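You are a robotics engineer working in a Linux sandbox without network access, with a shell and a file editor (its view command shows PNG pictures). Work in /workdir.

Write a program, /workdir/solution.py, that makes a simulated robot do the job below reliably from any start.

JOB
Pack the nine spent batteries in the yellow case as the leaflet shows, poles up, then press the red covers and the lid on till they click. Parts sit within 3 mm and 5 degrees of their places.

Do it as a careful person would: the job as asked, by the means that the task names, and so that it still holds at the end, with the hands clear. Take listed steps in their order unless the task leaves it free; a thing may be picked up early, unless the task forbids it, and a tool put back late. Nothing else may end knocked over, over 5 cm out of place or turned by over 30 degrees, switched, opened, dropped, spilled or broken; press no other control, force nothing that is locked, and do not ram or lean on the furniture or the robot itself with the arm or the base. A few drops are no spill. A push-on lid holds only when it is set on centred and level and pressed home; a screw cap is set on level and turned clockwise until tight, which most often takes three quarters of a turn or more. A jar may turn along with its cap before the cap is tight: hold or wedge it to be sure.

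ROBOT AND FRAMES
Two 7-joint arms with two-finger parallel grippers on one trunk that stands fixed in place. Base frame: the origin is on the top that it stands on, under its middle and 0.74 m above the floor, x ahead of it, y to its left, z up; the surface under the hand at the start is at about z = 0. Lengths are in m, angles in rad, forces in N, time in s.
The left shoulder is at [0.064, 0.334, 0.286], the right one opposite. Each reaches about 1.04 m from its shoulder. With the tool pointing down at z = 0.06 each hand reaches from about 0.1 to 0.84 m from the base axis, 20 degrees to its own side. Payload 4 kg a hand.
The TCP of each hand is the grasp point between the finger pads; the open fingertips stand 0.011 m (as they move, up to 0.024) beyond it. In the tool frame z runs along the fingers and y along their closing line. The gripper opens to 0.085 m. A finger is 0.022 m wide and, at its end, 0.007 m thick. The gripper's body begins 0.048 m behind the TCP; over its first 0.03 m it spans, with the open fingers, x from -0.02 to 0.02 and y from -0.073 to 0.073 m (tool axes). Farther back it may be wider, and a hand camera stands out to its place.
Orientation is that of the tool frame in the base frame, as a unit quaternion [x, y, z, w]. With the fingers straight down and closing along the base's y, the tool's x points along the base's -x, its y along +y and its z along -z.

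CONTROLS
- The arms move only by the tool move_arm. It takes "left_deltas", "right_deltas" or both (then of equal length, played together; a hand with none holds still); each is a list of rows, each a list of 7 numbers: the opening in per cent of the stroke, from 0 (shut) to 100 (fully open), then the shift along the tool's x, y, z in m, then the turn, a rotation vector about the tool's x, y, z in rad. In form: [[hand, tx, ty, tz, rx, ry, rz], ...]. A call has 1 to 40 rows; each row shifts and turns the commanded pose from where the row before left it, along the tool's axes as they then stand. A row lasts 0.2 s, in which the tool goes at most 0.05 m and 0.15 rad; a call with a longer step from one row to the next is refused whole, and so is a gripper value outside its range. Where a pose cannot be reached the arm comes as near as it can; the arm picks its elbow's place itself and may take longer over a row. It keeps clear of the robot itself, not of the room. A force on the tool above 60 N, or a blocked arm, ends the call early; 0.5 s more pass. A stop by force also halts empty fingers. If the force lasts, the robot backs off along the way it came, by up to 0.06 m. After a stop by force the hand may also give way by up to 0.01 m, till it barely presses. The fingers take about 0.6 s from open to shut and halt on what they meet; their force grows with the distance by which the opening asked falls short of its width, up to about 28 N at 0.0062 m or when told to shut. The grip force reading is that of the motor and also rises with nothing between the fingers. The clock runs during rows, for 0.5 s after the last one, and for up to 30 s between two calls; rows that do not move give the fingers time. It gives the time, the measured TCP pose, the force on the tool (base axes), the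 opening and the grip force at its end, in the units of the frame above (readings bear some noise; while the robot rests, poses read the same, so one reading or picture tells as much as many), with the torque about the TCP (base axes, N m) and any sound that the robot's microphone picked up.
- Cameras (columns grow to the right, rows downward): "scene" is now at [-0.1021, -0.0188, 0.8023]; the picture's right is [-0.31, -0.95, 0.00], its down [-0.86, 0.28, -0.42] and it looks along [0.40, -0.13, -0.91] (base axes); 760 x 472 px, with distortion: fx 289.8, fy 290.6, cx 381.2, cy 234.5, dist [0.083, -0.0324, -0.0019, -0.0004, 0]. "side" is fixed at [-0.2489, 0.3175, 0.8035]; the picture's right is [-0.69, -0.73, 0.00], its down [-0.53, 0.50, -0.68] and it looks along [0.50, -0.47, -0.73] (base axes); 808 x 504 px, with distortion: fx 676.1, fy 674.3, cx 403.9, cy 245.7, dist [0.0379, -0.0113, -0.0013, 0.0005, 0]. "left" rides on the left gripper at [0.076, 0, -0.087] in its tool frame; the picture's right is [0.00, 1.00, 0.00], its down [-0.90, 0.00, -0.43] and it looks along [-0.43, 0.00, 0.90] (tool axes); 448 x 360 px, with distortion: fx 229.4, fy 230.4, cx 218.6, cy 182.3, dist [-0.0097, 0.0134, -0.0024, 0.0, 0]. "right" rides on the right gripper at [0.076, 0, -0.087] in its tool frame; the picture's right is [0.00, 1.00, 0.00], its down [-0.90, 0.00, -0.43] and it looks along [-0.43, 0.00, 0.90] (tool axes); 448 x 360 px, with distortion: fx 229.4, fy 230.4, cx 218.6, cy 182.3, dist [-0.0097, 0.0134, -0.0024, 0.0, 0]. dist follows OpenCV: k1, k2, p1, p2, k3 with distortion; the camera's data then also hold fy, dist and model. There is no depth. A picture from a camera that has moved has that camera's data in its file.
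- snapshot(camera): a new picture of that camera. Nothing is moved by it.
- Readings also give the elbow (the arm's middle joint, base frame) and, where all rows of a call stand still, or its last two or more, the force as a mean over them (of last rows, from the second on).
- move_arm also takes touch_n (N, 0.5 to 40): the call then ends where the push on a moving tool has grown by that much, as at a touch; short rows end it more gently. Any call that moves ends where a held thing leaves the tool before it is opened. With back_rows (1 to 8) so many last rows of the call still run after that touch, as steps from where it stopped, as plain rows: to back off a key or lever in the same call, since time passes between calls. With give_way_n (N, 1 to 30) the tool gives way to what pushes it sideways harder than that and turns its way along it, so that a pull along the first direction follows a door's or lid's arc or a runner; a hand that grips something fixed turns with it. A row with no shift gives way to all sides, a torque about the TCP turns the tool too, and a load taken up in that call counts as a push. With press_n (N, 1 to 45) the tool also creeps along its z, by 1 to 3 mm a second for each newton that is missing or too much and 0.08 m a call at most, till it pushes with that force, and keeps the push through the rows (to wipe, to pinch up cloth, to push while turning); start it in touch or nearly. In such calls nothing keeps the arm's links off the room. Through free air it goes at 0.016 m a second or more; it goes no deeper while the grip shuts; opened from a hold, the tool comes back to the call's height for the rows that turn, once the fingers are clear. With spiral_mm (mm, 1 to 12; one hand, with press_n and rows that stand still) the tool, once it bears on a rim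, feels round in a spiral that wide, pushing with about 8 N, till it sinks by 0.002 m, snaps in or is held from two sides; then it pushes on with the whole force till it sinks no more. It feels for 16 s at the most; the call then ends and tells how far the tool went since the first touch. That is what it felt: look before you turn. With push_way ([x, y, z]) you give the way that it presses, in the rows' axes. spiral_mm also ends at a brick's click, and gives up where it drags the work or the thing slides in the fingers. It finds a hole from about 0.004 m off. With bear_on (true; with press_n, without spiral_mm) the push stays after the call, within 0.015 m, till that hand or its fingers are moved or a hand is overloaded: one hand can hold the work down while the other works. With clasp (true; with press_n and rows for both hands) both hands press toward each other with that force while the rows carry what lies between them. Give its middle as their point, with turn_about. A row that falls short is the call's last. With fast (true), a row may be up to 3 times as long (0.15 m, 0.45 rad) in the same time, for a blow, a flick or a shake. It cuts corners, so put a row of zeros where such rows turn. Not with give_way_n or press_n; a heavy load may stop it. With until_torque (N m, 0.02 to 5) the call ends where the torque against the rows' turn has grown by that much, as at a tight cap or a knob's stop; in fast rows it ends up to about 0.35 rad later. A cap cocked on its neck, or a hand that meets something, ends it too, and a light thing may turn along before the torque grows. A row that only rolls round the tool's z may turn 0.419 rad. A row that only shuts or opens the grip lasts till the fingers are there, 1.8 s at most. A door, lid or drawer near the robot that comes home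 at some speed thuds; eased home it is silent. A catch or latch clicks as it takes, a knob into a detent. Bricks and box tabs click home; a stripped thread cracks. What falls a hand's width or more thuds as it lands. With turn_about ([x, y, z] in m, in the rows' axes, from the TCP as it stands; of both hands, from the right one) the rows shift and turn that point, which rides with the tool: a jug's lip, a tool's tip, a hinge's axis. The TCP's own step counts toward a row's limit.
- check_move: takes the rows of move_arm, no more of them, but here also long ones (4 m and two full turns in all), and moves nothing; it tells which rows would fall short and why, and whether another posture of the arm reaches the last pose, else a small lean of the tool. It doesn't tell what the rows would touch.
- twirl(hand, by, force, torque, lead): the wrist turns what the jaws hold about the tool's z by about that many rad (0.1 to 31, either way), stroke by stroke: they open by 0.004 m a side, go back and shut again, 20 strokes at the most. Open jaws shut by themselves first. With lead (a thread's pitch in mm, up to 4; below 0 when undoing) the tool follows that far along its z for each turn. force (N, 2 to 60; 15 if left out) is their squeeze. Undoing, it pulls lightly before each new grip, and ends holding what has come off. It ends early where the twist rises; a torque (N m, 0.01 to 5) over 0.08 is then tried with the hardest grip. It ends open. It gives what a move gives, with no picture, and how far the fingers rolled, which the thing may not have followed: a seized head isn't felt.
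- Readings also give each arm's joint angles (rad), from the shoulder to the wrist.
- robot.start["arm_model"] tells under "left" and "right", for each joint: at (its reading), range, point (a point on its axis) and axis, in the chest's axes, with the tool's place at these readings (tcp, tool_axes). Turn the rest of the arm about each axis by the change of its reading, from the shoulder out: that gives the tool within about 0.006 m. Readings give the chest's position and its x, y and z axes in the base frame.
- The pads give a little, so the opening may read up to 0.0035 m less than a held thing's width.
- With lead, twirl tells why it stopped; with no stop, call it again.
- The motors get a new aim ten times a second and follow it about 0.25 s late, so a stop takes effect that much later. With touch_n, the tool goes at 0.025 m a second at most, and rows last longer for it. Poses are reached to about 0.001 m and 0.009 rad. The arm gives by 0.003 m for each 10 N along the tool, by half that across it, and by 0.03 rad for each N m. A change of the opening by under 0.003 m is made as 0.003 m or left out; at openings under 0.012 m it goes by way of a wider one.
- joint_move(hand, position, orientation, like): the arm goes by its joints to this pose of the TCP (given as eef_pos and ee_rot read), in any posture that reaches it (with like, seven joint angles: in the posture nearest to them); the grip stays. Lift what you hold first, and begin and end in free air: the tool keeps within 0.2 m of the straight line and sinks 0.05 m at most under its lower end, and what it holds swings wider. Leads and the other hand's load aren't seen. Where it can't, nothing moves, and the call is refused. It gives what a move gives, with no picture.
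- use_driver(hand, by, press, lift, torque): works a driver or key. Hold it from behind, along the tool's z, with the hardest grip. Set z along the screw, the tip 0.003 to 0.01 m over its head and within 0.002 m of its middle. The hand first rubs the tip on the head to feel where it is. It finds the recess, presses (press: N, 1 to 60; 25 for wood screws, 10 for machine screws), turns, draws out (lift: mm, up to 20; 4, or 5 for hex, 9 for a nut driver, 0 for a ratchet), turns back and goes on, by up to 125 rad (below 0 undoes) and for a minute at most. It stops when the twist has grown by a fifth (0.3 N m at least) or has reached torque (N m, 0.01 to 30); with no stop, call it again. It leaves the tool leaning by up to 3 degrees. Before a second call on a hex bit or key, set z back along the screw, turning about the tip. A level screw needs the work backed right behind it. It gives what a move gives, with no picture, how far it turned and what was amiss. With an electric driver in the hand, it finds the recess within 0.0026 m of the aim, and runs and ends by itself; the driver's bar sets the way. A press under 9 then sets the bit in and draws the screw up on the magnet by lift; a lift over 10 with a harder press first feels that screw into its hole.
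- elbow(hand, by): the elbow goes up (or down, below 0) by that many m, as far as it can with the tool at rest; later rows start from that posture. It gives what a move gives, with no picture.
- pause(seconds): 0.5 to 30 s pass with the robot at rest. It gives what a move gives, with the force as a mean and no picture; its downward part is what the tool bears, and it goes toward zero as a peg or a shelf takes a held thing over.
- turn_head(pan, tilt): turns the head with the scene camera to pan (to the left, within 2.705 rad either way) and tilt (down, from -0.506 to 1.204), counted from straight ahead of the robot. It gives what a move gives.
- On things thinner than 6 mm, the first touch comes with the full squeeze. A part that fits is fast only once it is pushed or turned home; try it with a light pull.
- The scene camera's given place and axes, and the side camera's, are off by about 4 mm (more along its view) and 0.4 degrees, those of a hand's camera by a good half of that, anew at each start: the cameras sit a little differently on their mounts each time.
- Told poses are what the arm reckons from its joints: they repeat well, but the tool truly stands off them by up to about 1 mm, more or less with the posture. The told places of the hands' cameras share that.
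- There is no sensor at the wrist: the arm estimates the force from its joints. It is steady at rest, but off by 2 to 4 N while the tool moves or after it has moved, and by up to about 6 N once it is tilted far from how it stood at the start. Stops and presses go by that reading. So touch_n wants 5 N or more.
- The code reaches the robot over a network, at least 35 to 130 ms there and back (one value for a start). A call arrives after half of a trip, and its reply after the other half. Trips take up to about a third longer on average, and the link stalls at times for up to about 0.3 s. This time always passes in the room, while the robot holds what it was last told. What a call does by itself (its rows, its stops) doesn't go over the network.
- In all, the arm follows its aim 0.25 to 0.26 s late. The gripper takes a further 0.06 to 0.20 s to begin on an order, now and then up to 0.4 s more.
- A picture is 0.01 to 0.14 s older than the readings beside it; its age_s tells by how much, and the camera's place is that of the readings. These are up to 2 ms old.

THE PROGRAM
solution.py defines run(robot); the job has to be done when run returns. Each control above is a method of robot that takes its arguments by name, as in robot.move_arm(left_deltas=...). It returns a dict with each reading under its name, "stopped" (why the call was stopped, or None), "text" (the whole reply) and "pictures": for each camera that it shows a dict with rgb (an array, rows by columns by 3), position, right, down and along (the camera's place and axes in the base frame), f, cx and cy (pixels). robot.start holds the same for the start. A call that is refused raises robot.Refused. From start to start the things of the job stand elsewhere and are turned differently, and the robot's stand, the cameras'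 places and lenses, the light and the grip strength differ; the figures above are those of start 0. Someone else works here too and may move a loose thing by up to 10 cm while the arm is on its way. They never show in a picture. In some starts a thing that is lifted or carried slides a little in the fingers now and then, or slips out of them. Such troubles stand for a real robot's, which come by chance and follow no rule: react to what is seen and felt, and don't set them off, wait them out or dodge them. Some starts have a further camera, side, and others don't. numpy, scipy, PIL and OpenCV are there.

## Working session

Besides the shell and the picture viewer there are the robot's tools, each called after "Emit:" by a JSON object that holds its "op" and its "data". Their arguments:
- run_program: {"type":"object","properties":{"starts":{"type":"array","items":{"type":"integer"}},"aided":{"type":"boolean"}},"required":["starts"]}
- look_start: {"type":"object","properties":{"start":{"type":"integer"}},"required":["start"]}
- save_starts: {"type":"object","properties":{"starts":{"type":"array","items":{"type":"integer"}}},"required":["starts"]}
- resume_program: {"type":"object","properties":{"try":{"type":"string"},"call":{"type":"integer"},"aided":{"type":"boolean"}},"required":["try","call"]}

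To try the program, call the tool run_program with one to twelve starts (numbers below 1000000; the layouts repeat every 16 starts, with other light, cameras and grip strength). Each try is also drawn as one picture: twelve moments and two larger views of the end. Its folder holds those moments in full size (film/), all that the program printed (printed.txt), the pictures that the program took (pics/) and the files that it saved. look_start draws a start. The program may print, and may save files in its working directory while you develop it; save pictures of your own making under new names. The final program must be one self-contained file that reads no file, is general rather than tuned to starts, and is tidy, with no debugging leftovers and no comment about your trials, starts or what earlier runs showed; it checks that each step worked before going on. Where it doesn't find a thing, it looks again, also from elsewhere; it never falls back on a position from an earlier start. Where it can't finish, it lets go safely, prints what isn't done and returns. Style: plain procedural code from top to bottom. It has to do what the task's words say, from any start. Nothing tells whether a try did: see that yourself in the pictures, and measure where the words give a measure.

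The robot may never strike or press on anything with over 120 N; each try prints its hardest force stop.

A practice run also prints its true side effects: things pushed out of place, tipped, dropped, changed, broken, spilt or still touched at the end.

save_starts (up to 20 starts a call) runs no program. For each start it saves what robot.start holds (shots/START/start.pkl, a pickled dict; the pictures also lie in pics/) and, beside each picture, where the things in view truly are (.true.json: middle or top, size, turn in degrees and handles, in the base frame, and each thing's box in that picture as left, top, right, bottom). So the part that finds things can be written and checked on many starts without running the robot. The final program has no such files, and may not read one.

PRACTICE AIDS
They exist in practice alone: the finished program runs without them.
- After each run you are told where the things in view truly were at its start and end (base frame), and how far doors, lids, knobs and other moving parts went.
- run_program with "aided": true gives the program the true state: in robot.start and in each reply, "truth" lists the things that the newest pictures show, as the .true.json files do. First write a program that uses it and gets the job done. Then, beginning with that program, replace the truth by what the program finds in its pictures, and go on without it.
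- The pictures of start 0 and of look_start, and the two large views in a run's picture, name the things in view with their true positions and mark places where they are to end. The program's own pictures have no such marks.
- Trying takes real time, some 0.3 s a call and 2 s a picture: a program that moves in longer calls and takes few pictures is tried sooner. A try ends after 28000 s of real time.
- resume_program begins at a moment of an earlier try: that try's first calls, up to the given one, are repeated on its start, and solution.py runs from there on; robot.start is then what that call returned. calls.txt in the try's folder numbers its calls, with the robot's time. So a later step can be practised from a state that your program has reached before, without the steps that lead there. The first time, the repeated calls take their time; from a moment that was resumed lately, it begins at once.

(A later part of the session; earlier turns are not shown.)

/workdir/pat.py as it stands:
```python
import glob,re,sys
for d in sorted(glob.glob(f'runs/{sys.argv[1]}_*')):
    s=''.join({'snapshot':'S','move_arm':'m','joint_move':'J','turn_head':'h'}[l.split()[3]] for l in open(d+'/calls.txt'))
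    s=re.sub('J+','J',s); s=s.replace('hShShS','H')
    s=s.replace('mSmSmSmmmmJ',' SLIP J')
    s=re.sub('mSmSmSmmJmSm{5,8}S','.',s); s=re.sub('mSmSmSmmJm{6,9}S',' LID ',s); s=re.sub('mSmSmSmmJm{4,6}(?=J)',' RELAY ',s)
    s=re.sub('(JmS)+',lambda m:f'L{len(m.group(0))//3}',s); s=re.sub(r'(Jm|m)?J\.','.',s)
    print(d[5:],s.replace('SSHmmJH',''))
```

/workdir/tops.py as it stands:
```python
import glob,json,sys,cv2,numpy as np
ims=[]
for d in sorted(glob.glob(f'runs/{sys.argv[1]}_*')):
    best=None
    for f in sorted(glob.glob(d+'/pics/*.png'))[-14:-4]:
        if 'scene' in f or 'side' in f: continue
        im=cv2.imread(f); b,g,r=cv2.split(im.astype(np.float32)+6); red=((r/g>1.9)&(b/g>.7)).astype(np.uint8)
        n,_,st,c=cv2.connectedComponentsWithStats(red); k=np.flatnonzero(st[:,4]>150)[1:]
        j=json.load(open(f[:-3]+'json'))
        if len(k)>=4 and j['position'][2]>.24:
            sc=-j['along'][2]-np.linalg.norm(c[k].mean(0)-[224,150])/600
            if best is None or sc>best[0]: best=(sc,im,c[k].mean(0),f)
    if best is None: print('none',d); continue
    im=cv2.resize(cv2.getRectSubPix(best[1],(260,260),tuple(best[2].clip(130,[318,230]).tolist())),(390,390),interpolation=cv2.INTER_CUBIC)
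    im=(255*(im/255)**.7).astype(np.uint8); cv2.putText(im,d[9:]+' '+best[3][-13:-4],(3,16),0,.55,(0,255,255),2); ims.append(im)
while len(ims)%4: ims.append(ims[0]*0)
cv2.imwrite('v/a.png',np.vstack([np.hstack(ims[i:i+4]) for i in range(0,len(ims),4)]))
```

View /workdir/runs/036_start4020/film.png

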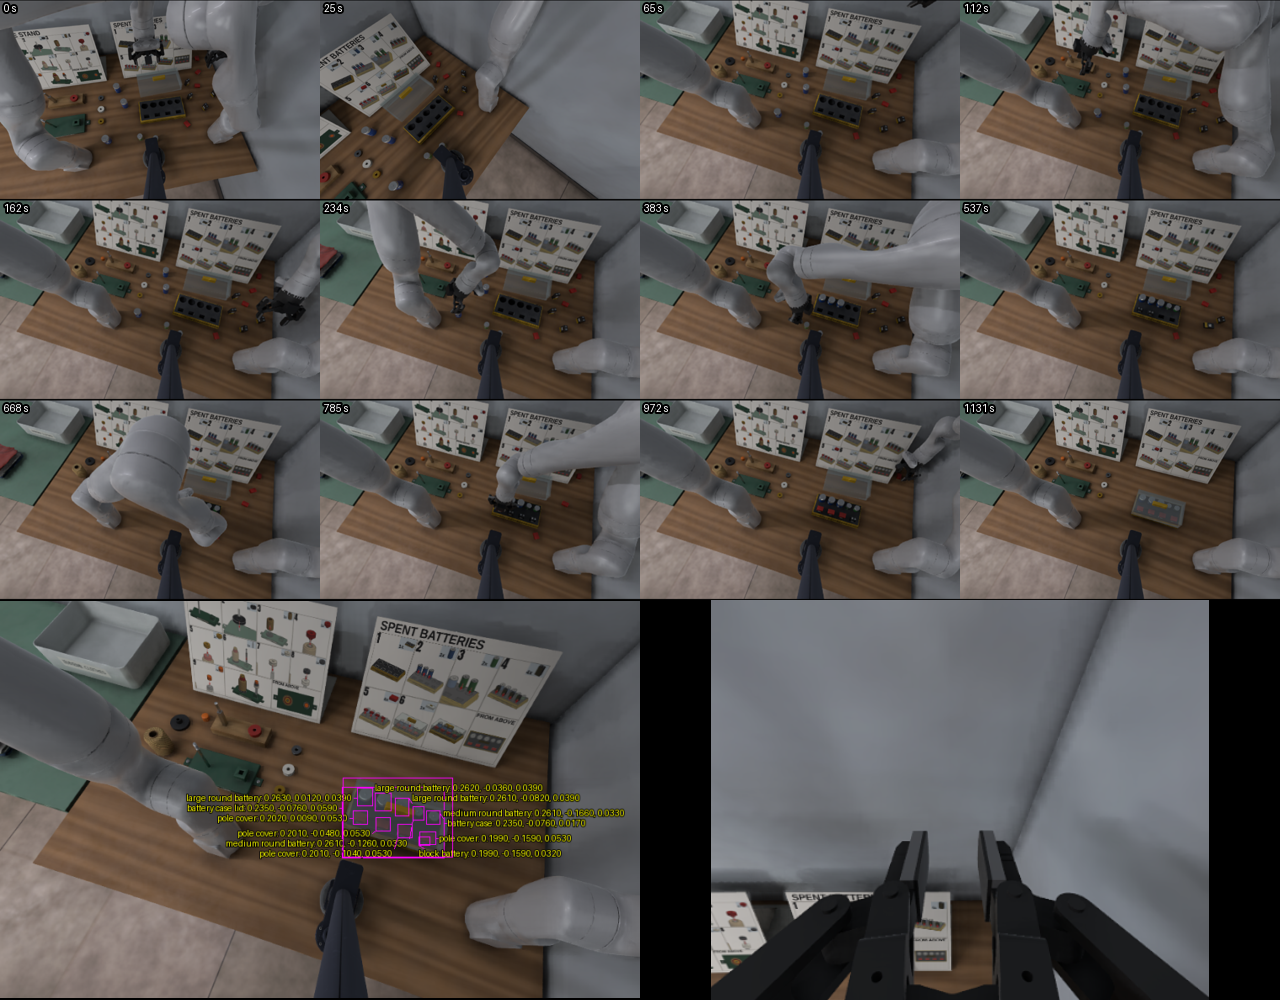

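```bash
cd /workdir && sed -n 1380,1776p solution.py
```

```text
        if not unsure:
            return
        examine(best_of(unsure))


def parts_to_take(kind):
    """The loose parts of a kind, surest first; where none is known, they are looked for."""
    for attempt in range(4):
        if attempt:
            S.upset = S.upset or attempt > 1
            search_afresh(kind)
        settle_doubts(kind)
        parts = [thing for thing in loose(kind) if not thing.doubted]
        if parts:
            return sorted(parts, key=lambda thing: thing.failures - thing.match)
    raise Unfinished(f'no further {kind} can be found')


def place_case(case):
    """Takes the case to stand at a new pose, with all that is packed in it."""
    turn = case.axes @ S.case.axes.T
    for thing in S.things:
        if thing.home is not None:
            thing.place, thing.axes = case.place + turn @ (thing.place - S.case.place), turn @ thing.axes
    S.case.place, S.case.axes = case.place, case.axes


def check_case(view):
    """Follows the case in a picture; tells whether it was seen where it is taken to be."""
    case = make_thing('case', S.case.place, S.case.axes)
    if judge([screened(view, [thing for thing in S.things if thing is not S.case])], case, (0.002, 0.002, 0.015)) < 0.3:
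        return False
    if case.sight < 0.12:
        return np.linalg.norm(case.place - S.case.place) < 0.004
    if np.linalg.norm(case.place - S.case.place) < 0.002:
        case.place = (case.place + S.case.place) / 2
        case.axes = Rotation.from_matrix([case.axes, S.case.axes]).mean().as_matrix()
    place_case(case)
    return True


def find_case_again():
    """Looks for the case from several sides; tells whether it is known where it stands."""
    for _ in range(4):
        view = look_at(S.case.place + 0.016 * UP, STEEP)
        if view and check_case(view):
            return True
        case = find_case([view], [thing for kind in PLACES for thing in loose(kind)]) if view else None
        if case:
            case.axes = case.axes @ turn_z(np.pi * (case.axes[:, 0] @ S.case.axes[:, 0] < 0))
            place_case(case)
    return False


# ---------------------------------------------------------------- taking and setting down

def tool_at(pose, way):
    """Where the tool is when a part that is held in this way has this pose."""
    return pose[0] + pose[1] @ way.place, pose[1] @ way.axes


def reach_start(thing, plans):
    """Takes an open hand to the start of the best plan that can be carried through, and gives that plan or None."""
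    tried = []
    for plan in plans:
        if len(tried) < 6 and not any(np.abs(plan.take.q - pick).max() + np.abs(plan.put.q - put).max() < 0.5 for pick, put in tried):
            tried.append((plan.take.q, plan.put.q))
            load, solids = load_balls(thing.kind, plan.way), obstacles([thing]) + [headroom()]
            paths = (find_path(plan.hand, plan.take.q, plan.put.q, load, solids, attempt) for attempt in range(1 + min(thing.failures, 3)))
            if any(paths) and work_with(plan.hand):
                set_opening(plan.hand, plan.way.width + PICK_SPARE[thing.kind])
                if travel(plan.hand, plan.take.q):
                    return plan
            thing.tried.append(plan.take.q)
    return None


def close_in(thing, plan):
    """Lowers the open hand round a part, looking on the way; tells whether the part is then between the fingers."""
    hand, out = plan.hand, plan.take.out
    way = SimpleNamespace(place=thing.axes.T @ (plan.take.place - thing.place), axes=thing.axes.T @ plan.take.axes)
    views = []
    for share in (1, 0.45, 0):
        place, axes = tool_at((thing.place, thing.axes), way)
        if not (move(hand, place + share * out, axes) if share == 1 else move(hand, place + share * out, axes, 0.01, touch_n=8)):
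            break
        views.append(look(hand))
        if not any(known is thing for known in S.things) or (thing.doubted and share > 0):
            return False
        if share == 0:
            return True
        place, axes = tool_at((thing.place, thing.axes), way)
        way_down = place + np.linspace(0, share, 5)[:, None] * out
        slack = tool_slack(way_down, np.tile(axes, (5, 1, 1)), hand_balls(S.opening[hand]), obstacles([thing])[1:] + trunk_solids())
        if np.linalg.norm(place - plan.take.place) > 0.012 or np.abs(axes - plan.take.axes).max() > 0.15 or slack.min() < -0.002:
            return False
        if share < 1 and not any(thing.view is view for view in views):
            break
    thing.failures += 1
    thing.tried.append(plan.take.q)
    return False


def holding(hand):
    return S.now[hand + '_width'] > 0.007


def take(thing, plans):
    """Grips a part and lifts it by one of the plans; gives that plan, or None if the hand is empty."""
    plan = reach_start(thing, plans)
    if plan is None:
        thing.failures += 1
        return None
    hand, opening = plan.hand, S.opening[plan.hand]
    if close_in(thing, plan):
        set_opening(hand, 0.0)
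        place, axes = tool_pose(hand)
        offset = (place - thing.place) @ axes * [1, 0, 1]
        S.grip = SimpleNamespace(place=plan.way.axes @ offset, axes=plan.way.axes, width=plan.way.width)
        if plan.way.least_width - 0.0035 < S.now[hand + '_width'] < plan.way.width + 0.0035:
            forget(thing)
            S.held, thing.origin, thing.doubted = [thing], (thing.place, thing.axes), False
            shift(hand, plan.take.out)
            return plan if still_held(hand) else None
        set_opening(hand, opening)
        thing.doubted, thing.failures = True, thing.failures + 1
    place, axes = tool_pose(hand)
    move(hand, place + plan.take.out * max(0, 1 - (place[2] - plan.take.place[2]) / plan.take.out[2]), axes)
    return None


def still_held(hand):
    """Whether the part is still in the fingers; if it has dropped, it is looked for."""
    if holding(hand):
        return True
    kind, place = S.held.pop().kind, tool_pose(hand)[0]
    shift(hand, UP * max(0, 0.15 - place[2]))
    set_opening(hand, STROKE)
    find_dropped(kind, place)
    return False


def let_go(hand, out, pose, home=None):
    """Opens the fingers a little and draws them back from a part that now has this pose."""
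    thing = S.held.pop()
    (thing.place, thing.axes), thing.home = pose, home
    S.things.append(thing)
    set_opening(hand, S.grip.width + RELEASE_SPARE)
    shift(hand, out * 0.4, 0.01)
    shift(hand, out * 0.6)


def levelled(axes):
    """The nearest turn in which a part rests flat."""
    upward = axes[:, np.abs(axes[2]).argmax()]
    return Rotation.from_rotvec(np.cross(upward * np.sign(upward[2]), UP)).as_matrix() @ axes


def carry(hand, poses, upward, first=None):
    """Carries the held part to above one of its poses and gives that station, or None."""
    options = [first] if first else []
    for attempt in range(4):
        if attempt == len(options):
            options += stations(hand, S.held[0], [S.grip], poses, upward, obstacles(), RELEASE_SPARE)[:12:4]
        if attempt >= len(options) or not holding(hand):
            return None
        if travel(hand, options[attempt].q):
            play(hand, np.zeros((1, 6)))
            return options[attempt]
    return None


def set_down(hand, poses, first=None):
    """Sets the held part down on the table."""
    station = carry(hand, poses, False, first)
    if not still_held(hand):
        return
    if station is None:
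        raise Unfinished(f'there is no room to set a {S.held[0].kind} down')
    place, axes = tool_at(station.pose, S.grip)
    move(hand, place + 0.012 * station.out / station.out[2], axes, 0.02, touch_n=8)
    if holding(hand):
        move(hand, place - 0.004 * UP, axes, 0.004, touch_n=5)
    if still_held(hand):
        S.held[0].distance, S.held[0].examined = 1.0, False
        let_go(hand, station.out, station.pose)


def free_spots(thing):
    """A few bare places of the table near the case with room for a part and a hand round them."""
    room = np.linalg.norm(HALF[thing.kind][:2]) + 0.02
    points = S.points[S.bare & (cKDTree(np.vstack([S.points[~S.bare], UP])).query(S.points)[0] > room)]
    by_things = np.min([gaps(points, solid) for known in S.things if known is not thing for solid in solids_of(known)], 0)
    by_room = np.min([gaps(points + 0.1 * UP, solid) for solid in S.room + trunk_solids()], 0)
    scores = np.minimum(by_things, 0.08) / 0.06 + np.minimum(by_room, 0.15) / 0.13 - np.linalg.norm(points - (thing.place + S.middle) / 2, axis=1)
    scores[(np.minimum(by_things, by_room) < room) | (points[:, 0] < S.front_edge + 0.2) | (np.abs(points - S.middle)[:, 1] > 0.28)] = -9
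    spots = []
    while len(spots) < 6 and len(points) and scores.max() > -9:
        spots.append(points[scores.argmax()])
        scores[np.linalg.norm(points - spots[-1], axis=1) < 0.06] = -9
    return spots


def table_poses(thing, righting):
    """For a way of holding a part, where it may be set down: as it lies or, for righting, a quarter turn nearer to upright."""
    kind, axes = thing.kind, thing.axes
    spots = [spot for spot in free_spots(thing) if righting or np.linalg.norm((spot - thing.place)[:2]) > 0.05]

    def suits(turned, way):
        place, tool = tool_at((half_height(kind, turned) * UP, turned), way)
        balls = hand_balls(way.width)
        return (tool[2, 2] < -0.6 and (place[2] + balls[:, :3] @ tool[2] - balls[:, 3]).min() > 0.001
                and (not righting or turned[2, 2] > min(axes[2, 2] + 0.5, 0.9)))

    def poses(way):
        turns = [levelled(Rotation.from_rotvec(angle * axes @ way.axes[:, 1]).as_matrix() @ axes)
                 for angle in ((0, -np.pi / 2, np.pi / 2) if righting else (0,))]
        return [(spot + half_height(kind, turned) * UP, turn_z(yaw) @ turned)
                for turned in turns if suits(turned, way) for spot in spots for yaw in np.arange(6) * np.pi / 3]
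    return poses


def put_back(hand):
    """Sets the held part down again, where it came from or else on a free spot."""
    thing = S.held[0]
    thing.failures += 1
    thing.place, thing.axes = thing.origin
    others = table_poses(thing, False)
    set_down(hand, lambda way: [thing.origin] + others(way))


def leads_on(thing, pose):
    """Whether a part that is set down at this pose is upright or can be taken for righting."""
    later = make_thing(thing.kind, *pose)
    if is_upright(later):
        return True
    ways = list(filter(table_poses(later, True), grasps(later, *RIGHTING[0])))
    return any(stations(hand, later, ways, lambda way: [pose], False, obstacles([thing]), PICK_SPARE[thing.kind]) for hand in HANDS)


def relay(thing):
    """Moves a part to where it is easier to take, righting it if that can be done; tells whether there was a way to try."""
    for righting in (False,) if is_upright(thing) or thing.failures % 3 == 2 else (True, False):
        poses = table_poses(thing, righting)
        plans = best_plans(thing, RIGHTING if righting else SHIFTING, poses, False)
        if plans:
            plan = take(thing, list(islice((plan for plan in plans[:160:4] if leads_on(thing, plan.put.pose)), 4)) + plans)
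            if plan:
                thing.failures, thing.tried = 0, []
                set_down(plan.hand, poses, plan.put)
            return True
    return False


# ---------------------------------------------------------------- packing

def sink(hand, kind, place, axes):
    """Lowers the held part into its place, feeling for the way in if it bears on the rim; tells whether it went in."""
    depth = MOUTH[kind] - SEAT[kind]
    move(hand, place + (depth + 0.005) * UP, axes, 0.02, touch_n=8)
    if S.now['stopped']:
        return False
    move(hand, place - 0.004 * UP, axes, 0.005, touch_n=6)
    if holding(hand) and tool_pose(hand)[0][2] - place[2] > 0.45 * depth:
        play(hand, np.zeros((2, 6)), press_n=10, spiral_mm=4, push_way=(axes.T @ -UP).tolist())
        if holding(hand) and not S.clicked:
            move(hand, np.r_[tool_pose(hand)[0][:2], place[2] - 0.004], axes, 0.005, touch_n=8)
    miss = tool_pose(hand)[0] - place
    return S.clicked or (miss[2] < 0.45 * depth and np.hypot(*miss[:2]) < 0.008)


def press_home(thing):
    """Presses a cover or the lid with the shut fingertips till it clicks."""
    ways = [SimpleNamespace(place=HALF[thing.kind] * UP - (tip_reach(0) - 0.002) * axes[:, 2], axes=axes, width=0.0)
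            for yaw in np.arange(4) * np.pi / 2 for lean in (0, -0.2, 0.2) for axes in [tool_axes(yaw, lean)]]
    solids = obstacles([thing] + [part for part in S.things if part.kind == 'block' and part.home == thing.home])
    options = [(station.cost + (hand != S.working), hand, station) for hand in HANDS
               for station in stations(hand, thing, ways, lambda way: [(thing.place, thing.axes)], True, solids, 0)]
    for _, hand, station in sorted(options, key=lambda option: option[0])[:12:4]:
        if not S.clicked and work_with(hand):
            set_opening(hand, 0.0)
            if travel(hand, station.q):
                move(hand, station.place + 0.012 * UP, station.axes, touch_n=8)
                move(hand, station.place - 0.018 * UP, station.axes, 0.003, touch_n=PRESS[thing.kind] + 12)
                move(hand, station.place + station.out, station.axes)


def leave_packed(hand, out, slot, turn):
    """Presses a part home if it needs that, lets go of it and tells whether it is seen in its place."""
    thing = S.held[0]
    if thing.kind in PRESS and holding(hand) and not S.clicked:
        shift(hand, -0.015 * UP, 0.003, touch_n=PRESS[thing.kind])
    let_go(hand, out, (in_case(thing.kind, slot), S.case.axes @ turn), slot)
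    if not (shows_top(look(hand), thing) or any(shows_top(look_at(thing.place), thing) for _ in range(4))):
        forget(thing)
        find_dropped(thing.kind, thing.place)
        return False
    if thing.kind in PRESS and not S.clicked:
        press_home(thing)
        if not S.clicked:
            thing.home = None
            raise Unfinished(f'a {thing.kind} does not click')
    return True


def insert(plan, slot):
    """Puts the held part into its place in the case; tells whether it is home."""
    hand, thing, station = plan.hand, S.held[0], plan.put
    kind, just_found = thing.kind, False
    for _ in range(5):
        station = carry(hand, home_poses(kind, slot), True, station)
        if station is None or not holding(hand):
            break
        turn = S.case.axes.T @ station.pose[1]
        if kind != 'lid' and not just_found and not check_case(look(hand)):
            station, just_found = None, find_case_again()
            if just_found:
                continue
            break
        S.clicked, just_found = False, False
        if sink(hand, kind, *tool_at((in_case(kind, slot), S.case.axes @ turn), S.grip)) or not holding(hand):
            return leave_packed(hand, station.out, slot, turn)
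        shift(hand, UP * (station.place[2] + station.out[2] - tool_pose(hand)[0][2]))
        station = None
    if still_held(hand):
        put_back(hand)
        find_case_again()
    return False


def pack(kind, slot):
    """Fills one place of the case."""
    for _ in range(24):
        if kind == 'lid' and not find_case_again():
            raise Unfinished('the case is no longer in sight')
        parts, choices = parts_to_take(kind), []
        S.margin = ROOM_MARGIN / (1 + parts[0].failures // 3)
        for thing in [part for part in parts if is_upright(part) and part.failures % 4 < 3]:
            plans = best_plans(thing, PACKING, home_poses(kind, slot), True)
            if plans:
                choices.append((plans[0].cost + 2 * thing.failures, thing, plans))
                if choices[-1][0] < 2.5:
                    break
        if choices:
            _, thing, plans = min(choices, key=lambda choice: choice[0])
            plan = take(thing, plans)
            if plan and insert(plan, slot):
                return
        elif not any(relay(thing) for thing in parts + neighbours(parts[0])):
            parts[0].failures, parts[0].examined = parts[0].failures + 1, False
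            if parts[0].failures > 8:
                break
    raise Unfinished(f'a {kind} cannot be taken or put in its place')


def begin(robot):
    S.robot, S.now = robot, robot.start
    S.arm = {hand: {name: np.array(value, float) for name, value in model.items()} for hand, model in S.now['arm_model'].items()}
    S.chest = np.array(S.now['chest position'])
    S.models = {kind: make_model(kind) for kind in HALF}
    S.mount = {camera: np.zeros(6) for camera in (*HANDS, 'scene')}
    S.opening = {hand: STROKE for hand in HANDS}
    S.resting = {hand: joints(hand) for hand in HANDS}
    S.visited = {hand: [] for hand in HANDS}
    S.things, S.held, S.room, S.leaflets, S.looks, S.dismissed = [], [], [], [], [], []
    S.case, S.middle, S.working, S.upset, S.clicked = None, None, 'left', False, False
    S.eye, S.front_edge, S.margin = {}, -1.0, ROOM_MARGIN
    for hand in HANDS:
        view, (place, axes) = take_view(hand), tool_pose(hand)
        S.eye[hand] = axes.T @ (view.place - place), axes.T @ view.axes


def finish():
    """Lets go of what is still held and takes the hands clear."""
    hand = S.working
    if S.held:
        try:
            put_back(hand)
        except Unfinished:
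            shift(hand, -UP * tool_pose(hand)[0][2], 0.01, touch_n=6)
            let_go(hand, 0.1 * UP, (tool_pose(hand)[0], np.eye(3)))
    for hand in HANDS:
        park(hand)


def run(robot):
    begin(robot)
    try:
        study_room()
        search(PLACES)
        for kind in PLACES:
            for slot in range(len(PLACES[kind])):
                pack(kind, slot)
    except (Unfinished, robot.Refused) as trouble:
        undone = {kind: len(PLACES[kind]) - sum(thing.kind == kind and thing.home is not None for thing in S.things) for kind in PLACES}
        print(f'Not done: {trouble}. Still to be put in:', ', '.join(f'{count} {kind}' for kind, count in undone.items() if count) or 'nothing')
    finish()
```

```bash
cd /workdir && cat > mon.sh <<'EOF'
#!/bin/bash
for i in $(seq 1 400); do
  echo "== $(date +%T) $(free -m | awk '/Mem/{print $3, $7}')"
  ps -eo pid,rss,pcpu,args --sort=-rss | head -8 | cut -c1-120
  sleep 5
done
EOF
chmod +x mon.sh; nohup ./mon.sh > mon.txt 2>&1 &
echo started; nproc
```

```text
started
2
```

Emit:
{"op": "run_program", "data": {"starts": [5000,5001,5002,5003,5004,5005,5006,5007,5008,5009,5010,5011]}}

```text
start 5000: the program ran to its end; ended at 697 s after 392 calls; force stops 0; side effects: none; picture: runs/037_start5000/film.png
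truly, at the start (base frame, m): battery case middle [0.251, -0.073, 0.017], turned -89.0 degrees; large round battery middle [0.365, 0.118, 0.031], turned 81.0 degrees; large round battery middle [0.123, 0.029, 0.031], turned -116.0 degrees; large round battery middle [0.305, 0.175, 0.031], turned 75.0 degrees; medium round battery middle [0.299, 0.086, 0.025], turned -14.0 degrees; medium round battery middle [0.484, 0.156, 0.025], turned 30.0 degrees; block battery middle [0.079, -0.087, 0.024], turned -73.0 degrees; block battery middle [0.215, -0.347, 0.024], turned 95.0 degrees; block battery middle [0.379, -0.304, 0.024], turned -67.0 degrees; block battery middle [0.12, -0.201, 0.024], turned -19.0 degrees; pole cover middle [0.293, -0.396, 0.007], turned -30.0 degrees; pole cover middle [0.235, -0.24, 0.007], turned 129.0 degrees; pole cover middle [0.434, -0.289, 0.007], turned 78.0 degrees; pole cover middle [0.07, -0.179, 0.007], turned -165.0 degrees; battery case lid middle [0.393, -0.105, 0.043], turned -90.0 degrees; battery leaflet middle [0.577, -0.105, 0.133], turned -90.0 degrees
truly, at the end (base frame, m): battery case middle [0.251, -0.073, 0.017], turned -88.0 degrees; large round battery middle [0.276, -0.032, 0.039], turned 52.0 degrees; large round battery middle [0.278, -0.079, 0.039], turned -160.0 degrees; large round battery middle [0.276, 0.016, 0.039], turned 92.0 degrees; medium round battery middle [0.279, -0.123, 0.033], turned -28.0 degrees; medium round battery middle [0.28, -0.163, 0.033], turned 16.0 degrees; block battery middle [0.216, -0.047, 0.032], turned -89.0 degrees; block battery middle [0.219, -0.158, 0.032], turned 92.0 degrees; block battery middle [0.214, 0.01, 0.032], turned -88.0 degrees; block battery middle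 [0.218, -0.102, 0.032], turned -88.0 degrees; pole cover middle [0.219, -0.158, 0.053], turned -88.0 degrees; pole cover middle [0.216, -0.047, 0.053], turned 92.0 degrees; pole cover middle [0.214, 0.01, 0.053], turned 92.0 degrees; pole cover middle [0.218, -0.102, 0.053], turned -88.0 degrees; battery case lid middle [0.251, -0.073, 0.059], turned -89.0 degrees

start 5001: the program ran to its end; ended at 835 s after 495 calls; force stops 0; side effects: none; picture: runs/037_start5001/film.png
truly, at the start (base frame, m): battery case middle [0.301, -0.103, 0.017], turned -89.0 degrees; large round battery middle [0.325, 0.106, 0.031], turned 118.0 degrees; large round battery middle [0.219, -0.278, 0.031], turned 62.0 degrees; large round battery middle [0.12, 0.011, 0.031], turned 80.0 degrees; medium round battery middle [0.188, -0.188, 0.025], turned -152.0 degrees; medium round battery middle [0.439, 0.115, 0.025], turned 150.0 degrees; block battery middle [0.358, -0.283, 0.024], turned 5.0 degrees; block battery middle [0.458, -0.405, 0.024], turned -165.0 degrees; block battery middle [0.256, -0.359, 0.024], turned -49.0 degrees; block battery middle [0.364, -0.362, 0.024], turned 45.0 degrees; pole cover middle [0.535, -0.377, 0.007], turned -33.0 degrees; pole cover middle [0.15, -0.341, 0.007], turned -58.0 degrees; pole cover middle [0.204, -0.396, 0.007], turned 91.0 degrees; pole cover middle [0.471, -0.293, 0.007], turned 22.0 degrees; battery case lid middle [0.443, -0.105, 0.043], turned -90.0 degrees; battery leaflet middle [0.627, -0.105, 0.133], turned -90.0 degrees
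truly, at the end (base frame, m): battery case middle [0.301, -0.103, 0.017], turned -89.0 degrees; large round battery middle [0.326, -0.015, 0.039], turned 104.0 degrees; large round battery middle [0.327, -0.11, 0.039], turned 38.0 degrees; large round battery middle [0.327, -0.062, 0.039], turned 23.0 degrees; medium round battery middle [0.328, -0.193, 0.033], turned -137.0 degrees; medium round battery middle [0.328, -0.153, 0.033], turned 100.0 degrees; block battery middle [0.266, -0.075, 0.032], turned 91.0 degrees; block battery middle [0.267, -0.132, 0.032], turned 91.0 degrees; block battery middle [0.268, -0.188, 0.032], turned 91.0 degrees; block battery middle [0.266, -0.02, 0.032], turned 91.0 degrees; pole cover middle [0.266, -0.075, 0.053], turned 91.0 degrees; pole cover middle [0.267, -0.132, 0.053], turned -90.0 degrees; pole cover middle [0.268, -0.188, 0.053], turned 91.0 degrees; pole cover middle [0.266, -0.02, 0.053], turned 91.0 degrees; battery case lid middle [0.301, -0.103, 0.059], turned -89.0 degrees

start 5002: the program ran to its end; ended at 760 s after 432 calls; force stops 0; side effects: none; picture: runs/037_start5002/film.png
truly, at the start (base frame, m): battery case middle [0.289, -0.164, 0.017], turned -93.0 degrees; large round battery middle [0.373, 0.097, 0.031], turned 164.0 degrees; large round battery middle [0.166, 0.036, 0.031], turned 50.0 degrees; large round battery middle [0.364, 0.016, 0.031], turned 34.0 degrees; medium round battery middle [0.186, -0.09, 0.025], turned -31.0 degrees; medium round battery middle [0.213, 0.156, 0.025], turned -40.0 degrees; block battery middle [0.147, -0.151, 0.024], turned 59.0 degrees; block battery middle [0.237, -0.368, 0.024], turned -8.0 degrees; block battery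 middle [0.316, -0.342, 0.024], turned 147.0 degrees; block battery middle [0.194, -0.48, 0.024], turned 85.0 degrees; pole cover middle [0.17, -0.377, 0.007], turned 144.0 degrees; pole cover middle [0.111, -0.21, 0.007], turned 46.0 degrees; pole cover middle [0.38, -0.345, 0.007], turned -21.0 degrees; pole cover middle [0.391, -0.456, 0.007], turned -137.0 degrees; battery case lid middle [0.443, -0.176, 0.043], turned -87.0 degrees; battery leaflet middle [0.625, -0.16, 0.133], turned -90.0 degrees
truly, at the end (base frame, m): battery case middle [0.289, -0.164, 0.017], turned -93.0 degrees; large round battery middle [0.32, -0.077, 0.039], turned 161.0 degrees; large round battery middle [0.318, -0.124, 0.039], turned 92.0 degrees; large round battery middle [0.316, -0.172, 0.039], turned 31.0 degrees; medium round battery middle [0.313, -0.215, 0.033], turned 12.0 degrees; medium round battery middle [0.312, -0.255, 0.033], turned -44.0 degrees; block battery middle [0.257, -0.134, 0.032], turned 87.0 degrees; block battery middle [0.254, -0.19, 0.032], turned -93.0 degrees; block battery middle [0.26, -0.079, 0.032], turned -92.0 degrees; block battery middle [0.251, -0.246, 0.032], turned 87.0 degrees; pole cover middle [0.251, -0.246, 0.053], turned 87.0 degrees; pole cover middle [0.257, -0.134, 0.053], turned 87.0 degrees; pole cover middle [0.26, -0.079, 0.053], turned -92.0 degrees; pole cover middle [0.254, -0.19, 0.053], turned -93.0 degrees; battery case lid middle [0.289, -0.164, 0.059], turned -93.0 degrees

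start 5003: the program ran to its end; ended at 959 s after 552 calls; force stops 0; side effects: none; picture: runs/037_start5003/film.png
truly, at the start (base frame, m): battery case middle [0.234, -0.079, 0.017], turned -85.0 degrees; large round battery middle [0.08, -0.136, 0.031], turned 99.0 degrees; large round battery middle [0.372, 0.13, 0.031], turned -126.0 degrees; large round battery middle [0.152, 0.152, 0.031], turned 80.0 degrees; medium round battery middle [0.43, 0.106, 0.025], turned -162.0 degrees; medium round battery middle [0.264, 0.087, 0.025], turned 3.0 degrees; block battery middle [0.168, -0.252, 0.024], turned 25.0 degrees; block battery middle [0.242, -0.262, 0.024], turned 106.0 degrees; block battery middle [0.33, -0.352, 0.024], turned -117.0 degrees; block battery middle [0.193, -0.347, 0.024], turned -71.0 degrees; pole cover middle [0.239, -0.325, 0.007], turned 0.0 degrees; pole cover middle [0.434, -0.38, 0.007], turned -11.0 degrees; pole cover middle [0.347, -0.421, 0.007], turned -70.0 degrees; pole cover middle [0.393, -0.309, 0.007], turned -57.0 degrees; battery case lid middle [0.393, -0.105, 0.043], turned -90.0 degrees; battery leaflet middle [0.577, -0.105, 0.133], turned -90.0 degrees
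truly, at the end (base frame, m): battery case middle [0.234, -0.079, 0.017], turned -85.0 degrees; large round battery middle [0.257, -0.036, 0.039], turned 104.0 degrees; large round battery middle [0.261, -0.082, 0.039], turned -123.0 degrees; large round battery middle [0.253, 0.011, 0.039], turned 55.0 degrees; medium round battery middle [0.269, -0.166, 0.033], turned -172.0 degrees; medium round battery middle [0.266, -0.127, 0.033], turned -35.0 degrees; block battery middle [0.198, -0.055, 0.032], turned -85.0 degrees; block battery middle [0.208, -0.166, 0.032], turned -85.0 degrees; block battery middle [0.192, 0.002, 0.032], turned -85.0 degrees; block battery middle [0.203, -0.11, 0.032], turned -85.0 degrees; pole cover middle [0.203, -0.11, 0.053], turned -85.0 degrees; pole cover middle [0.192, 0.002, 0.053], turned 95.0 degrees; pole cover middle [0.208, -0.166, 0.053], turned -85.0 degrees; pole cover middle [0.198, -0.055, 0.053], turned -85.0 degrees; battery case lid middle [0.234, -0.079, 0.059], turned -85.0 degrees

start 5004: the program ran to its end; ended at 757 s after 411 calls; force stops 0; side effects: none; picture: runs/037_start5004/film.png
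truly, at the start (base frame, m): battery case middle [0.25, -0.283, 0.017], turned -91.0 degrees; large round battery middle [0.44, -0.023, 0.031], turned -95.0 degrees; large round battery middle [0.355, -0.064, 0.031], turned 59.0 degrees; large round battery middle [0.125, -0.178, 0.031], turned 137.0 degrees; medium round battery middle [0.264, -0.087, 0.025], turned -24.0 degrees; medium round battery middle [0.383, -0.123, 0.025], turned -126.0 degrees; block battery middle [0.23, -0.563, 0.024], turned -57.0 degrees; block battery middle [0.218, -0.516, 0.024], turned -88.0 degrees; block battery middle [0.444, -0.49, 0.024], turned 12.0 degrees; block battery middle [0.36, -0.611, 0.024], turned -120.0 degrees; pole cover middle [0.079, -0.505, 0.007], turned 128.0 degrees; pole cover middle [0.141, -0.28, 0.007], turned 169.0 degrees; pole cover middle [0.262, -0.468, 0.007], turned 164.0 degrees; pole cover middle [0.384, -0.538, 0.007], turned -42.0 degrees; battery case lid middle [0.392, -0.295, 0.043], turned -88.0 degrees; battery leaflet middle [0.577, -0.305, 0.133], turned -90.0 degrees
truly, at the end (base frame, m): battery case middle [0.25, -0.283, 0.017], turned -91.0 degrees; large round battery middle [0.276, -0.29, 0.039], turned -98.0 degrees; large round battery middle [0.277, -0.242, 0.039], turned 72.0 degrees; large round battery middle [0.278, -0.195, 0.039], turned 165.0 degrees; medium round battery middle [0.274, -0.373, 0.033], turned -25.0 degrees; medium round battery middle [0.275, -0.334, 0.033], turned -173.0 degrees; block battery middle [0.215, -0.31, 0.032], turned 89.0 degrees; block battery middle [0.214, -0.366, 0.032], turned -91.0 degrees; block battery middle [0.218, -0.197, 0.032], turned 89.0 degrees; block battery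 middle [0.216, -0.254, 0.032], turned -91.0 degrees; pole cover middle [0.214, -0.366, 0.053], turned 89.0 degrees; pole cover middle [0.215, -0.31, 0.053], turned 89.0 degrees; pole cover middle [0.216, -0.254, 0.053], turned -91.0 degrees; pole cover middle [0.218, -0.197, 0.053], turned -91.0 degrees; battery case lid middle [0.25, -0.283, 0.059], turned -91.0 degrees

start 5005: the program ran to its end; ended at 743 s after 433 calls; force stops 0; side effects: none; picture: runs/037_start5005/film.png
truly, at the start (base frame, m): battery case middle [0.273, -0.149, 0.017], turned -89.0 degrees; large round battery middle [0.39, 0.076, 0.031], turned -165.0 degrees; large round battery middle [0.319, 0.069, 0.031], turned -116.0 degrees; large round battery middle [0.466, 0.072, 0.031], turned 126.0 degrees; medium round battery middle [0.173, -0.159, 0.025], turned -140.0 degrees; medium round battery middle [0.201, 0.076, 0.025], turned -128.0 degrees; block battery middle [0.459, -0.384, 0.024], turned 60.0 degrees; block battery middle [0.47, -0.338, 0.024], turned -11.0 degrees; block battery middle [0.344, -0.41, 0.024], turned 92.0 degrees; block battery middle [0.176, -0.26, 0.024], turned -61.0 degrees; pole cover middle [0.134, -0.096, 0.007], turned 143.0 degrees; pole cover middle [0.169, -0.452, 0.007], turned -83.0 degrees; pole cover middle [0.338, -0.361, 0.007], turned -118.0 degrees; pole cover middle [0.134, -0.368, 0.007], turned 123.0 degrees; battery case lid middle [0.433, -0.112, 0.043], turned -83.0 degrees; battery leaflet middle [0.622, -0.136, 0.133], turned -89.0 degrees
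truly, at the end (base frame, m): battery case middle [0.271, -0.15, 0.017], turned -90.0 degrees; large round battery middle [0.298, -0.108, 0.039], turned 151.0 degrees; large round battery middle [0.298, -0.061, 0.039], turned -115.0 degrees; large round battery middle [0.298, -0.155, 0.039], turned 97.0 degrees; medium round battery middle [0.299, -0.239, 0.033], turned -109.0 degrees; medium round battery middle [0.299, -0.199, 0.033], turned 158.0 degrees; block battery middle [0.237, -0.122, 0.032], turned 91.0 degrees; block battery middle [0.237, -0.066, 0.032], turned 90.0 degrees; block battery middle [0.238, -0.178, 0.032], turned 90.0 degrees; block battery middle [0.238, -0.234, 0.032], turned -90.0 degrees; pole cover middle [0.237, -0.066, 0.053], turned 90.0 degrees; pole cover middle [0.238, -0.234, 0.053], turned -90.0 degrees; pole cover middle [0.237, -0.122, 0.053], turned -89.0 degrees; pole cover middle [0.238, -0.178, 0.053], turned 90.0 degrees; battery case lid middle [0.271, -0.15, 0.059], turned -90.0 degrees

start 5006: the program ran to its end; ended at 791 s after 462 calls; force stops 0; side effects: none; picture: runs/037_start5006/film.png
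truly, at the start (base frame, m): battery case middle [0.211, -0.131, 0.017], turned -95.0 degrees; large round battery middle [0.45, 0.121, 0.031], turned -32.0 degrees; large round battery middle [0.237, 0.054, 0.031], turned -60.0 degrees; large round battery middle [0.349, 0.156, 0.031], turned 80.0 degrees; medium round battery middle [0.192, 0.126, 0.025], turned -30.0 degrees; medium round battery middle [0.275, 0.11, 0.025], turned 153.0 degrees; block battery middle [0.378, -0.338, 0.024], turned -124.0 degrees; block battery middle [0.317, -0.258, 0.024], turned 53.0 degrees; block battery middle [0.415, -0.281, 0.024], turned -81.0 degrees; block battery middle [0.174, -0.401, 0.024], turned 23.0 degrees; pole cover middle [0.324, -0.313, 0.007], turned 149.0 degrees; pole cover middle [0.213, -0.31, 0.007], turned 150.0 degrees; pole cover middle [0.365, -0.39, 0.007], turned -141.0 degrees; pole cover middle [0.099, -0.181, 0.007], turned 178.0 degrees; battery case lid middle [0.367, -0.077, 0.043], turned -93.0 degrees; battery leaflet middle [0.572, -0.137, 0.133], turned -89.0 degrees
truly, at the end (base frame, m): battery case middle [0.21, -0.131, 0.017], turned -95.0 degrees; large round battery middle [0.244, -0.046, 0.039], turned -67.0 degrees; large round battery middle [0.237, -0.139, 0.039], turned -80.0 degrees; large round battery middle [0.241, -0.092, 0.039], turned 46.0 degrees; medium round battery middle [0.229, -0.223, 0.033], turned 56.0 degrees; medium round battery middle [0.233, -0.183, 0.033], turned 149.0 degrees; block battery middle [0.179, -0.1, 0.032], turned -94.0 degrees; block battery middle [0.174, -0.156, 0.032], turned 85.0 degrees; block battery middle [0.183, -0.044, 0.032], turned -95.0 degrees; block battery middle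 [0.169, -0.212, 0.032], turned 85.0 degrees; pole cover middle [0.174, -0.156, 0.053], turned 85.0 degrees; pole cover middle [0.169, -0.212, 0.053], turned 85.0 degrees; pole cover middle [0.183, -0.044, 0.053], turned -95.0 degrees; pole cover middle [0.179, -0.1, 0.053], turned -94.0 degrees; battery case lid middle [0.21, -0.131, 0.059], turned -95.0 degrees

start 5007: the program ran to its end; ended at 755 s after 435 calls; force stops 0; side effects: none; picture: runs/037_start5007/film.png
truly, at the start (base frame, m): battery case middle [0.288, -0.255, 0.017], turned -90.0 degrees; large round battery middle [0.464, -0.124, 0.031], turned 108.0 degrees; large round battery middle [0.335, 0.01, 0.031], turned -172.0 degrees; large round battery middle [0.322, -0.052, 0.031], turned 5.0 degrees; medium round battery middle [0.112, -0.153, 0.025], turned -128.0 degrees; medium round battery middle [0.154, -0.069, 0.025], turned 19.0 degrees; block battery middle [0.086, -0.232, 0.024], turned 158.0 degrees; block battery middle [0.318, -0.506, 0.024], turned -19.0 degrees; block battery middle [0.341, -0.452, 0.024], turned -145.0 degrees; pole cover middle [0.15, -0.368, 0.007], turned 103.0 degrees; pole cover middle [0.431, -0.545, 0.007], turned 120.0 degrees; pole cover middle [0.48, -0.488, 0.007], turned -126.0 degrees; pole cover middle [0.262, -0.446, 0.007], turned 36.0 degrees; battery case lid middle [0.443, -0.312, 0.043], turned -88.0 degrees; battery leaflet middle [0.623, -0.247, 0.133], turned -91.0 degrees; drag weight middle [0.418, 0.09, 0.006], turned -90.0 degrees
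truly, at the end (base frame, m): battery case middle [0.288, -0.255, 0.017], turned -90.0 degrees; large round battery middle [0.315, -0.168, 0.039], turned 78.0 degrees; large round battery middle [0.315, -0.261, 0.039], turned -142.0 degrees; large round battery middle [0.315, -0.214, 0.039], turned 36.0 degrees; medium round battery middle [0.315, -0.345, 0.033], turned -158.0 degrees; medium round battery middle [0.315, -0.305, 0.033], turned 79.0 degrees; block battery middle [0.254, -0.283, 0.032], turned 90.0 degrees; block battery middle [0.254, -0.171, 0.032], turned 90.0 degrees; block battery middle [0.254, -0.34, 0.032], turned 90.0 degrees; block battery middle [0.254, -0.228, 0.032], turned -90.0 degrees; pole cover middle [0.254, -0.34, 0.053], turned -90.0 degrees; pole cover middle [0.254, -0.283, 0.053], turned 90.0 degrees; pole cover middle [0.254, -0.171, 0.053], turned -90.0 degrees; pole cover middle [0.254, -0.228, 0.053], turned 90.0 degrees; battery case lid middle [0.288, -0.255, 0.059], turned -90.0 degrees

start 5008: the program ran to its end; ended at 794 s after 459 calls; force stops 0; side effects: none; picture: runs/037_start5008/film.png
truly, at the start (base frame, m): battery case middle [0.234, -0.097, 0.017], turned -86.0 degrees; large round battery middle [0.11, 0.103, 0.031], turned -165.0 degrees; large round battery middle [0.218, 0.164, 0.031], turned -66.0 degrees; large round battery middle [0.324, 0.18, 0.031], turned -179.0 degrees; medium round battery middle [0.395, 0.075, 0.025], turned -170.0 degrees; medium round battery middle [0.439, 0.169, 0.025], turned 140.0 degrees; block battery middle [0.119, -0.192, 0.024], turned -102.0 degrees; block battery middle [0.339, -0.417, 0.024], turned 126.0 degrees; block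 battery middle [0.213, -0.335, 0.024], turned -127.0 degrees; block battery middle [0.351, -0.35, 0.024], turned 132.0 degrees; pole cover middle [0.39, -0.257, 0.007], turned 70.0 degrees; pole cover middle [0.05, -0.242, 0.007], turned 112.0 degrees; pole cover middle [0.327, -0.258, 0.007], turned -14.0 degrees; pole cover middle [0.284, -0.311, 0.007], turned 80.0 degrees; battery case lid middle [0.389, -0.095, 0.043], turned -94.0 degrees; battery leaflet middle [0.577, -0.105, 0.133], turned -90.0 degrees
truly, at the end (base frame, m): battery case middle [0.233, -0.097, 0.017], turned -86.0 degrees; large round battery middle [0.261, -0.1, 0.039], turned 114.0 degrees; large round battery middle [0.254, -0.007, 0.039], turned -108.0 degrees; large round battery middle [0.257, -0.053, 0.039], turned 140.0 degrees; medium round battery middle [0.267, -0.185, 0.033], turned 133.0 degrees; medium round battery middle [0.264, -0.145, 0.033], turned 99.0 degrees; block battery middle [0.197, -0.071, 0.032], turned -86.0 degrees; block battery middle [0.205, -0.183, 0.032], turned 94.0 degrees; block battery middle [0.201, -0.127, 0.032], turned -86.0 degrees; block battery middle [0.193, -0.016, 0.032], turned -86.0 degrees; pole cover middle [0.201, -0.127, 0.053], turned 94.0 degrees; pole cover middle [0.205, -0.183, 0.053], turned -86.0 degrees; pole cover middle [0.197, -0.071, 0.053], turned -86.0 degrees; pole cover middle [0.193, -0.016, 0.053], turned 94.0 degrees; battery case lid middle [0.233, -0.097, 0.059], turned -86.0 degrees

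start 5009: the program ran to its end; ended at 739 s after 462 calls; force stops 0; side effects: none; picture: runs/037_start5009/film.png
truly, at the start (base frame, m): battery case middle [0.302, -0.479, 0.017], turned -89.0 degrees; large round battery middle [0.311, -0.312, 0.031], turned -25.0 degrees; large round battery middle [0.338, -0.223, 0.031], turned 87.0 degrees; large round battery middle [0.23, -0.284, 0.031], turned -169.0 degrees; medium round battery middle [0.466, -0.288, 0.025], turned 166.0 degrees; medium round battery middle [0.114, -0.409, 0.025], turned -115.0 degrees; block battery middle [0.398, -0.728, 0.024], turned -118.0 degrees; block battery middle [0.101, -0.562, 0.024], turned -6.0 degrees; block battery middle [0.331, -0.695, 0.024], turned -3.0 degrees; block battery middle [0.449, -0.676, 0.024], turned -100.0 degrees; pole cover middle [0.431, -0.624, 0.007], turned 128.0 degrees; pole cover middle [0.148, -0.659, 0.007], turned 35.0 degrees; pole cover middle [0.513, -0.755, 0.007], turned 166.0 degrees; pole cover middle [0.252, -0.669, 0.007], turned -64.0 degrees; battery case lid middle [0.443, -0.455, 0.043], turned -90.0 degrees; centring cone middle [0.428, 0.02, 0.027], turned -90.0 degrees
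truly, at the end (base frame, m): battery case middle [0.302, -0.479, 0.017], turned -89.0 degrees; large round battery middle [0.328, -0.438, 0.039], turned -69.0 degrees; large round battery middle [0.328, -0.391, 0.039], turned 42.0 degrees; large round battery middle [0.329, -0.485, 0.039], turned -123.0 degrees; medium round battery middle [0.329, -0.529, 0.033], turned 152.0 degrees; medium round battery middle [0.329, -0.569, 0.033], turned -114.0 degrees; block battery middle [0.268, -0.452, 0.032], turned -89.0 degrees; block battery middle [0.268, -0.563, 0.032], turned -89.0 degrees; block battery middle [0.268, -0.508, 0.032], turned 91.0 degrees; block battery middle [0.267, -0.395, 0.032], turned 91.0 degrees; pole cover middle [0.268, -0.508, 0.053], turned 91.0 degrees; pole cover middle [0.268, -0.452, 0.053], turned 91.0 degrees; pole cover middle [0.268, -0.563, 0.053], turned 91.0 degrees; pole cover middle [0.267, -0.395, 0.053], turned 90.0 degrees; battery case lid middle [0.302, -0.479, 0.059], turned -89.0 degrees

start 5010: the program ran to its end; ended at 718 s after 442 calls; force stops 0; side effects: none; picture: runs/037_start5010/film.png
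truly, at the start (base frame, m): battery case middle [0.3, -0.15, 0.017], turned -93.0 degrees; large round battery middle [0.213, 0.045, 0.031], turned -23.0 degrees; large round battery middle [0.367, 0.072, 0.031], turned 115.0 degrees; large round battery middle [0.215, 0.152, 0.031], turned -166.0 degrees; medium round battery middle [0.456, 0.126, 0.025], turned -40.0 degrees; medium round battery middle [0.297, 0.131, 0.025], turned 14.0 degrees; block battery middle [0.463, -0.403, 0.024], turned -82.0 degrees; block battery middle [0.097, -0.206, 0.024], turned -170.0 degrees; block battery middle [0.519, -0.481, 0.024], turned 147.0 degrees; block battery middle [0.252, -0.381, 0.024], turned -174.0 degrees; pole cover middle [0.334, -0.421, 0.007], turned -75.0 degrees; pole cover middle [0.188, -0.207, 0.007], turned -145.0 degrees; pole cover middle [0.436, -0.329, 0.007], turned 122.0 degrees; pole cover middle [0.145, -0.435, 0.007], turned 42.0 degrees; battery case lid middle [0.451, -0.16, 0.043], turned -91.0 degrees; battery leaflet middle [0.627, -0.155, 0.133], turned -90.0 degrees
truly, at the end (base frame, m): battery case middle [0.3, -0.15, 0.017], turned -93.0 degrees; large round battery middle [0.326, -0.157, 0.039], turned -22.0 degrees; large round battery middle [0.332, -0.063, 0.039], turned 111.0 degrees; large round battery middle [0.329, -0.11, 0.039], turned 130.0 degrees; medium round battery middle [0.324, -0.201, 0.033], turned -14.0 degrees; medium round battery middle [0.321, -0.241, 0.033], turned 11.0 degrees; block battery middle [0.271, -0.064, 0.032], turned -94.0 degrees; block battery middle [0.264, -0.175, 0.032], turned -94.0 degrees; block battery middle [0.262, -0.232, 0.032], turned 87.0 degrees; block battery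 middle [0.268, -0.12, 0.032], turned -94.0 degrees; pole cover middle [0.264, -0.175, 0.053], turned 86.0 degrees; pole cover middle [0.271, -0.064, 0.053], turned -94.0 degrees; pole cover middle [0.268, -0.12, 0.053], turned 86.0 degrees; pole cover middle [0.262, -0.232, 0.053], turned 87.0 degrees; battery case lid middle [0.3, -0.15, 0.059], turned -93.0 degrees

start 5011: the program ran to its end; ended at 783 s after 468 calls; force stops 0; side effects: none; picture: runs/037_start5011/film.png
truly, at the start (base frame, m): battery case middle [0.238, -0.105, 0.017], turned -90.0 degrees; large round battery middle [0.112, 0.17, 0.031], turned -12.0 degrees; large round battery middle [0.206, 0.129, 0.031], turned 153.0 degrees; large round battery middle [0.27, 0.096, 0.031], turned 125.0 degrees; medium round battery middle [0.103, -0.097, 0.025], turned 116.0 degrees; medium round battery middle [0.395, 0.121, 0.025], turned 121.0 degrees; block battery middle [0.404, -0.33, 0.024], turned -106.0 degrees; block battery middle [0.331, -0.335, 0.024], turned 74.0 degrees; block battery middle [0.227, -0.401, 0.024], turned 77.0 degrees; block battery middle [0.24, -0.348, 0.024], turned -92.0 degrees; pole cover middle [0.134, -0.17, 0.007], turned 169.0 degrees; pole cover middle [0.156, -0.383, 0.007], turned -75.0 degrees; pole cover middle [0.447, -0.383, 0.007], turned -65.0 degrees; pole cover middle [0.351, -0.394, 0.007], turned 78.0 degrees; battery case lid middle [0.38, -0.072, 0.043], turned -87.0 degrees; battery leaflet middle [0.569, -0.094, 0.133], turned -90.0 degrees
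truly, at the end (base frame, m): battery case middle [0.238, -0.105, 0.017], turned -90.0 degrees; large round battery middle [0.264, -0.064, 0.039], turned -116.0 degrees; large round battery middle [0.265, -0.111, 0.039], turned 108.0 degrees; large round battery middle [0.265, -0.017, 0.039], turned 110.0 degrees; medium round battery middle [0.264, -0.195, 0.033], turned 116.0 degrees; medium round battery middle [0.265, -0.155, 0.033], turned 106.0 degrees; block battery middle [0.204, -0.021, 0.032], turned -90.0 degrees; block battery middle [0.204, -0.077, 0.032], turned 90.0 degrees; block battery middle [0.204, -0.133, 0.032], turned 90.0 degrees; block battery middle [0.204, -0.189, 0.032], turned -90.0 degrees; pole cover middle [0.204, -0.021, 0.053], turned -90.0 degrees; pole cover middle [0.204, -0.189, 0.053], turned -90.0 degrees; pole cover middle [0.204, -0.077, 0.053], turned -90.0 degrees; pole cover middle [0.204, -0.133, 0.053], turned 90.0 degrees; battery case lid middle [0.238, -0.105, 0.059], turned -90.0 degrees
```

```bash
cd /workdir && pkill -f mon.sh; grep '==' mon.txt | awk 'NR%6==0' | head -30; grep -v '==' mon.txt | grep -v RSS | sort -k2 -n -r | head -5; python3 pat.py 037; python3 tops.py 037; cat runs/037_*/printed.txt
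```

```text
== 20:31:50 687 3296
== 20:32:20 2413 1571
== 20:32:51 2784 1200
== 20:33:21 2920 1064
== 20:33:52 3098 886
== 20:34:22 3191 793
== 20:34:53 3265 719
== 20:35:23 3352 631
== 20:35:54 3429 555
== 20:36:24 3533 451
== 20:36:54 3366 618
== 20:37:24 1760 2224
== 20:37:55 668 3315
== 20:38:25 662 3322
== 20:38:55 393 3591
037_start5000 L20........mL1mSmSmmL2JmmmmmmS..mJmmm..L1mJ LID J
037_start5001 L10.mJ SLIP L6.JmJ SLIP L9......JmJ SLIP L6mJ RELAY L3.....L1mJ LID J
037_start5002 L15........mJ RELAY L3.JmL1mSm....mJmmmL1mL1mSmL4J LID J
037_start5003 L30..mL1mS...mJ SLIP L6...mJ RELAY L3mJ RELAY L3....mJmmm.L1mJ SLIP L7mJ LID J
037_start5004 L10.......mJ RELAY L3.....mJ RELAY L3.L1mJ LID mJmmmJ
037_start5005 L17..mL1mS.........JmJ RELAY L3.mJ RELAY L3.L1mJ LID J
037_start5006 L34........mJ RELAY L3....mJmmm.L1mJ LID J
037_start5007 L17........JmJ RELAY L3....mJ RELAY L3.mJmmmL1JmJ LID J
037_start5008 L33mL1mS............mJ RELAY L3.L1mJ LID J
037_start5009 L9....mL1mSmL1mSmJ RELAY L3....mL1mSmSmmJmmL6mL1mSmSmmJmmL6mJ SLIP L6.....L1mJ LID J
037_start5010 L18mL1mS.....mJ SLIP L6...JmJ RELAY L3.....L1mJ LID J
037_start5011 L9.......JmJ SLIP L6JmJ SLIP L6.mJ RELAY L3mJ RELAY L3.....L1mJ LID J
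```

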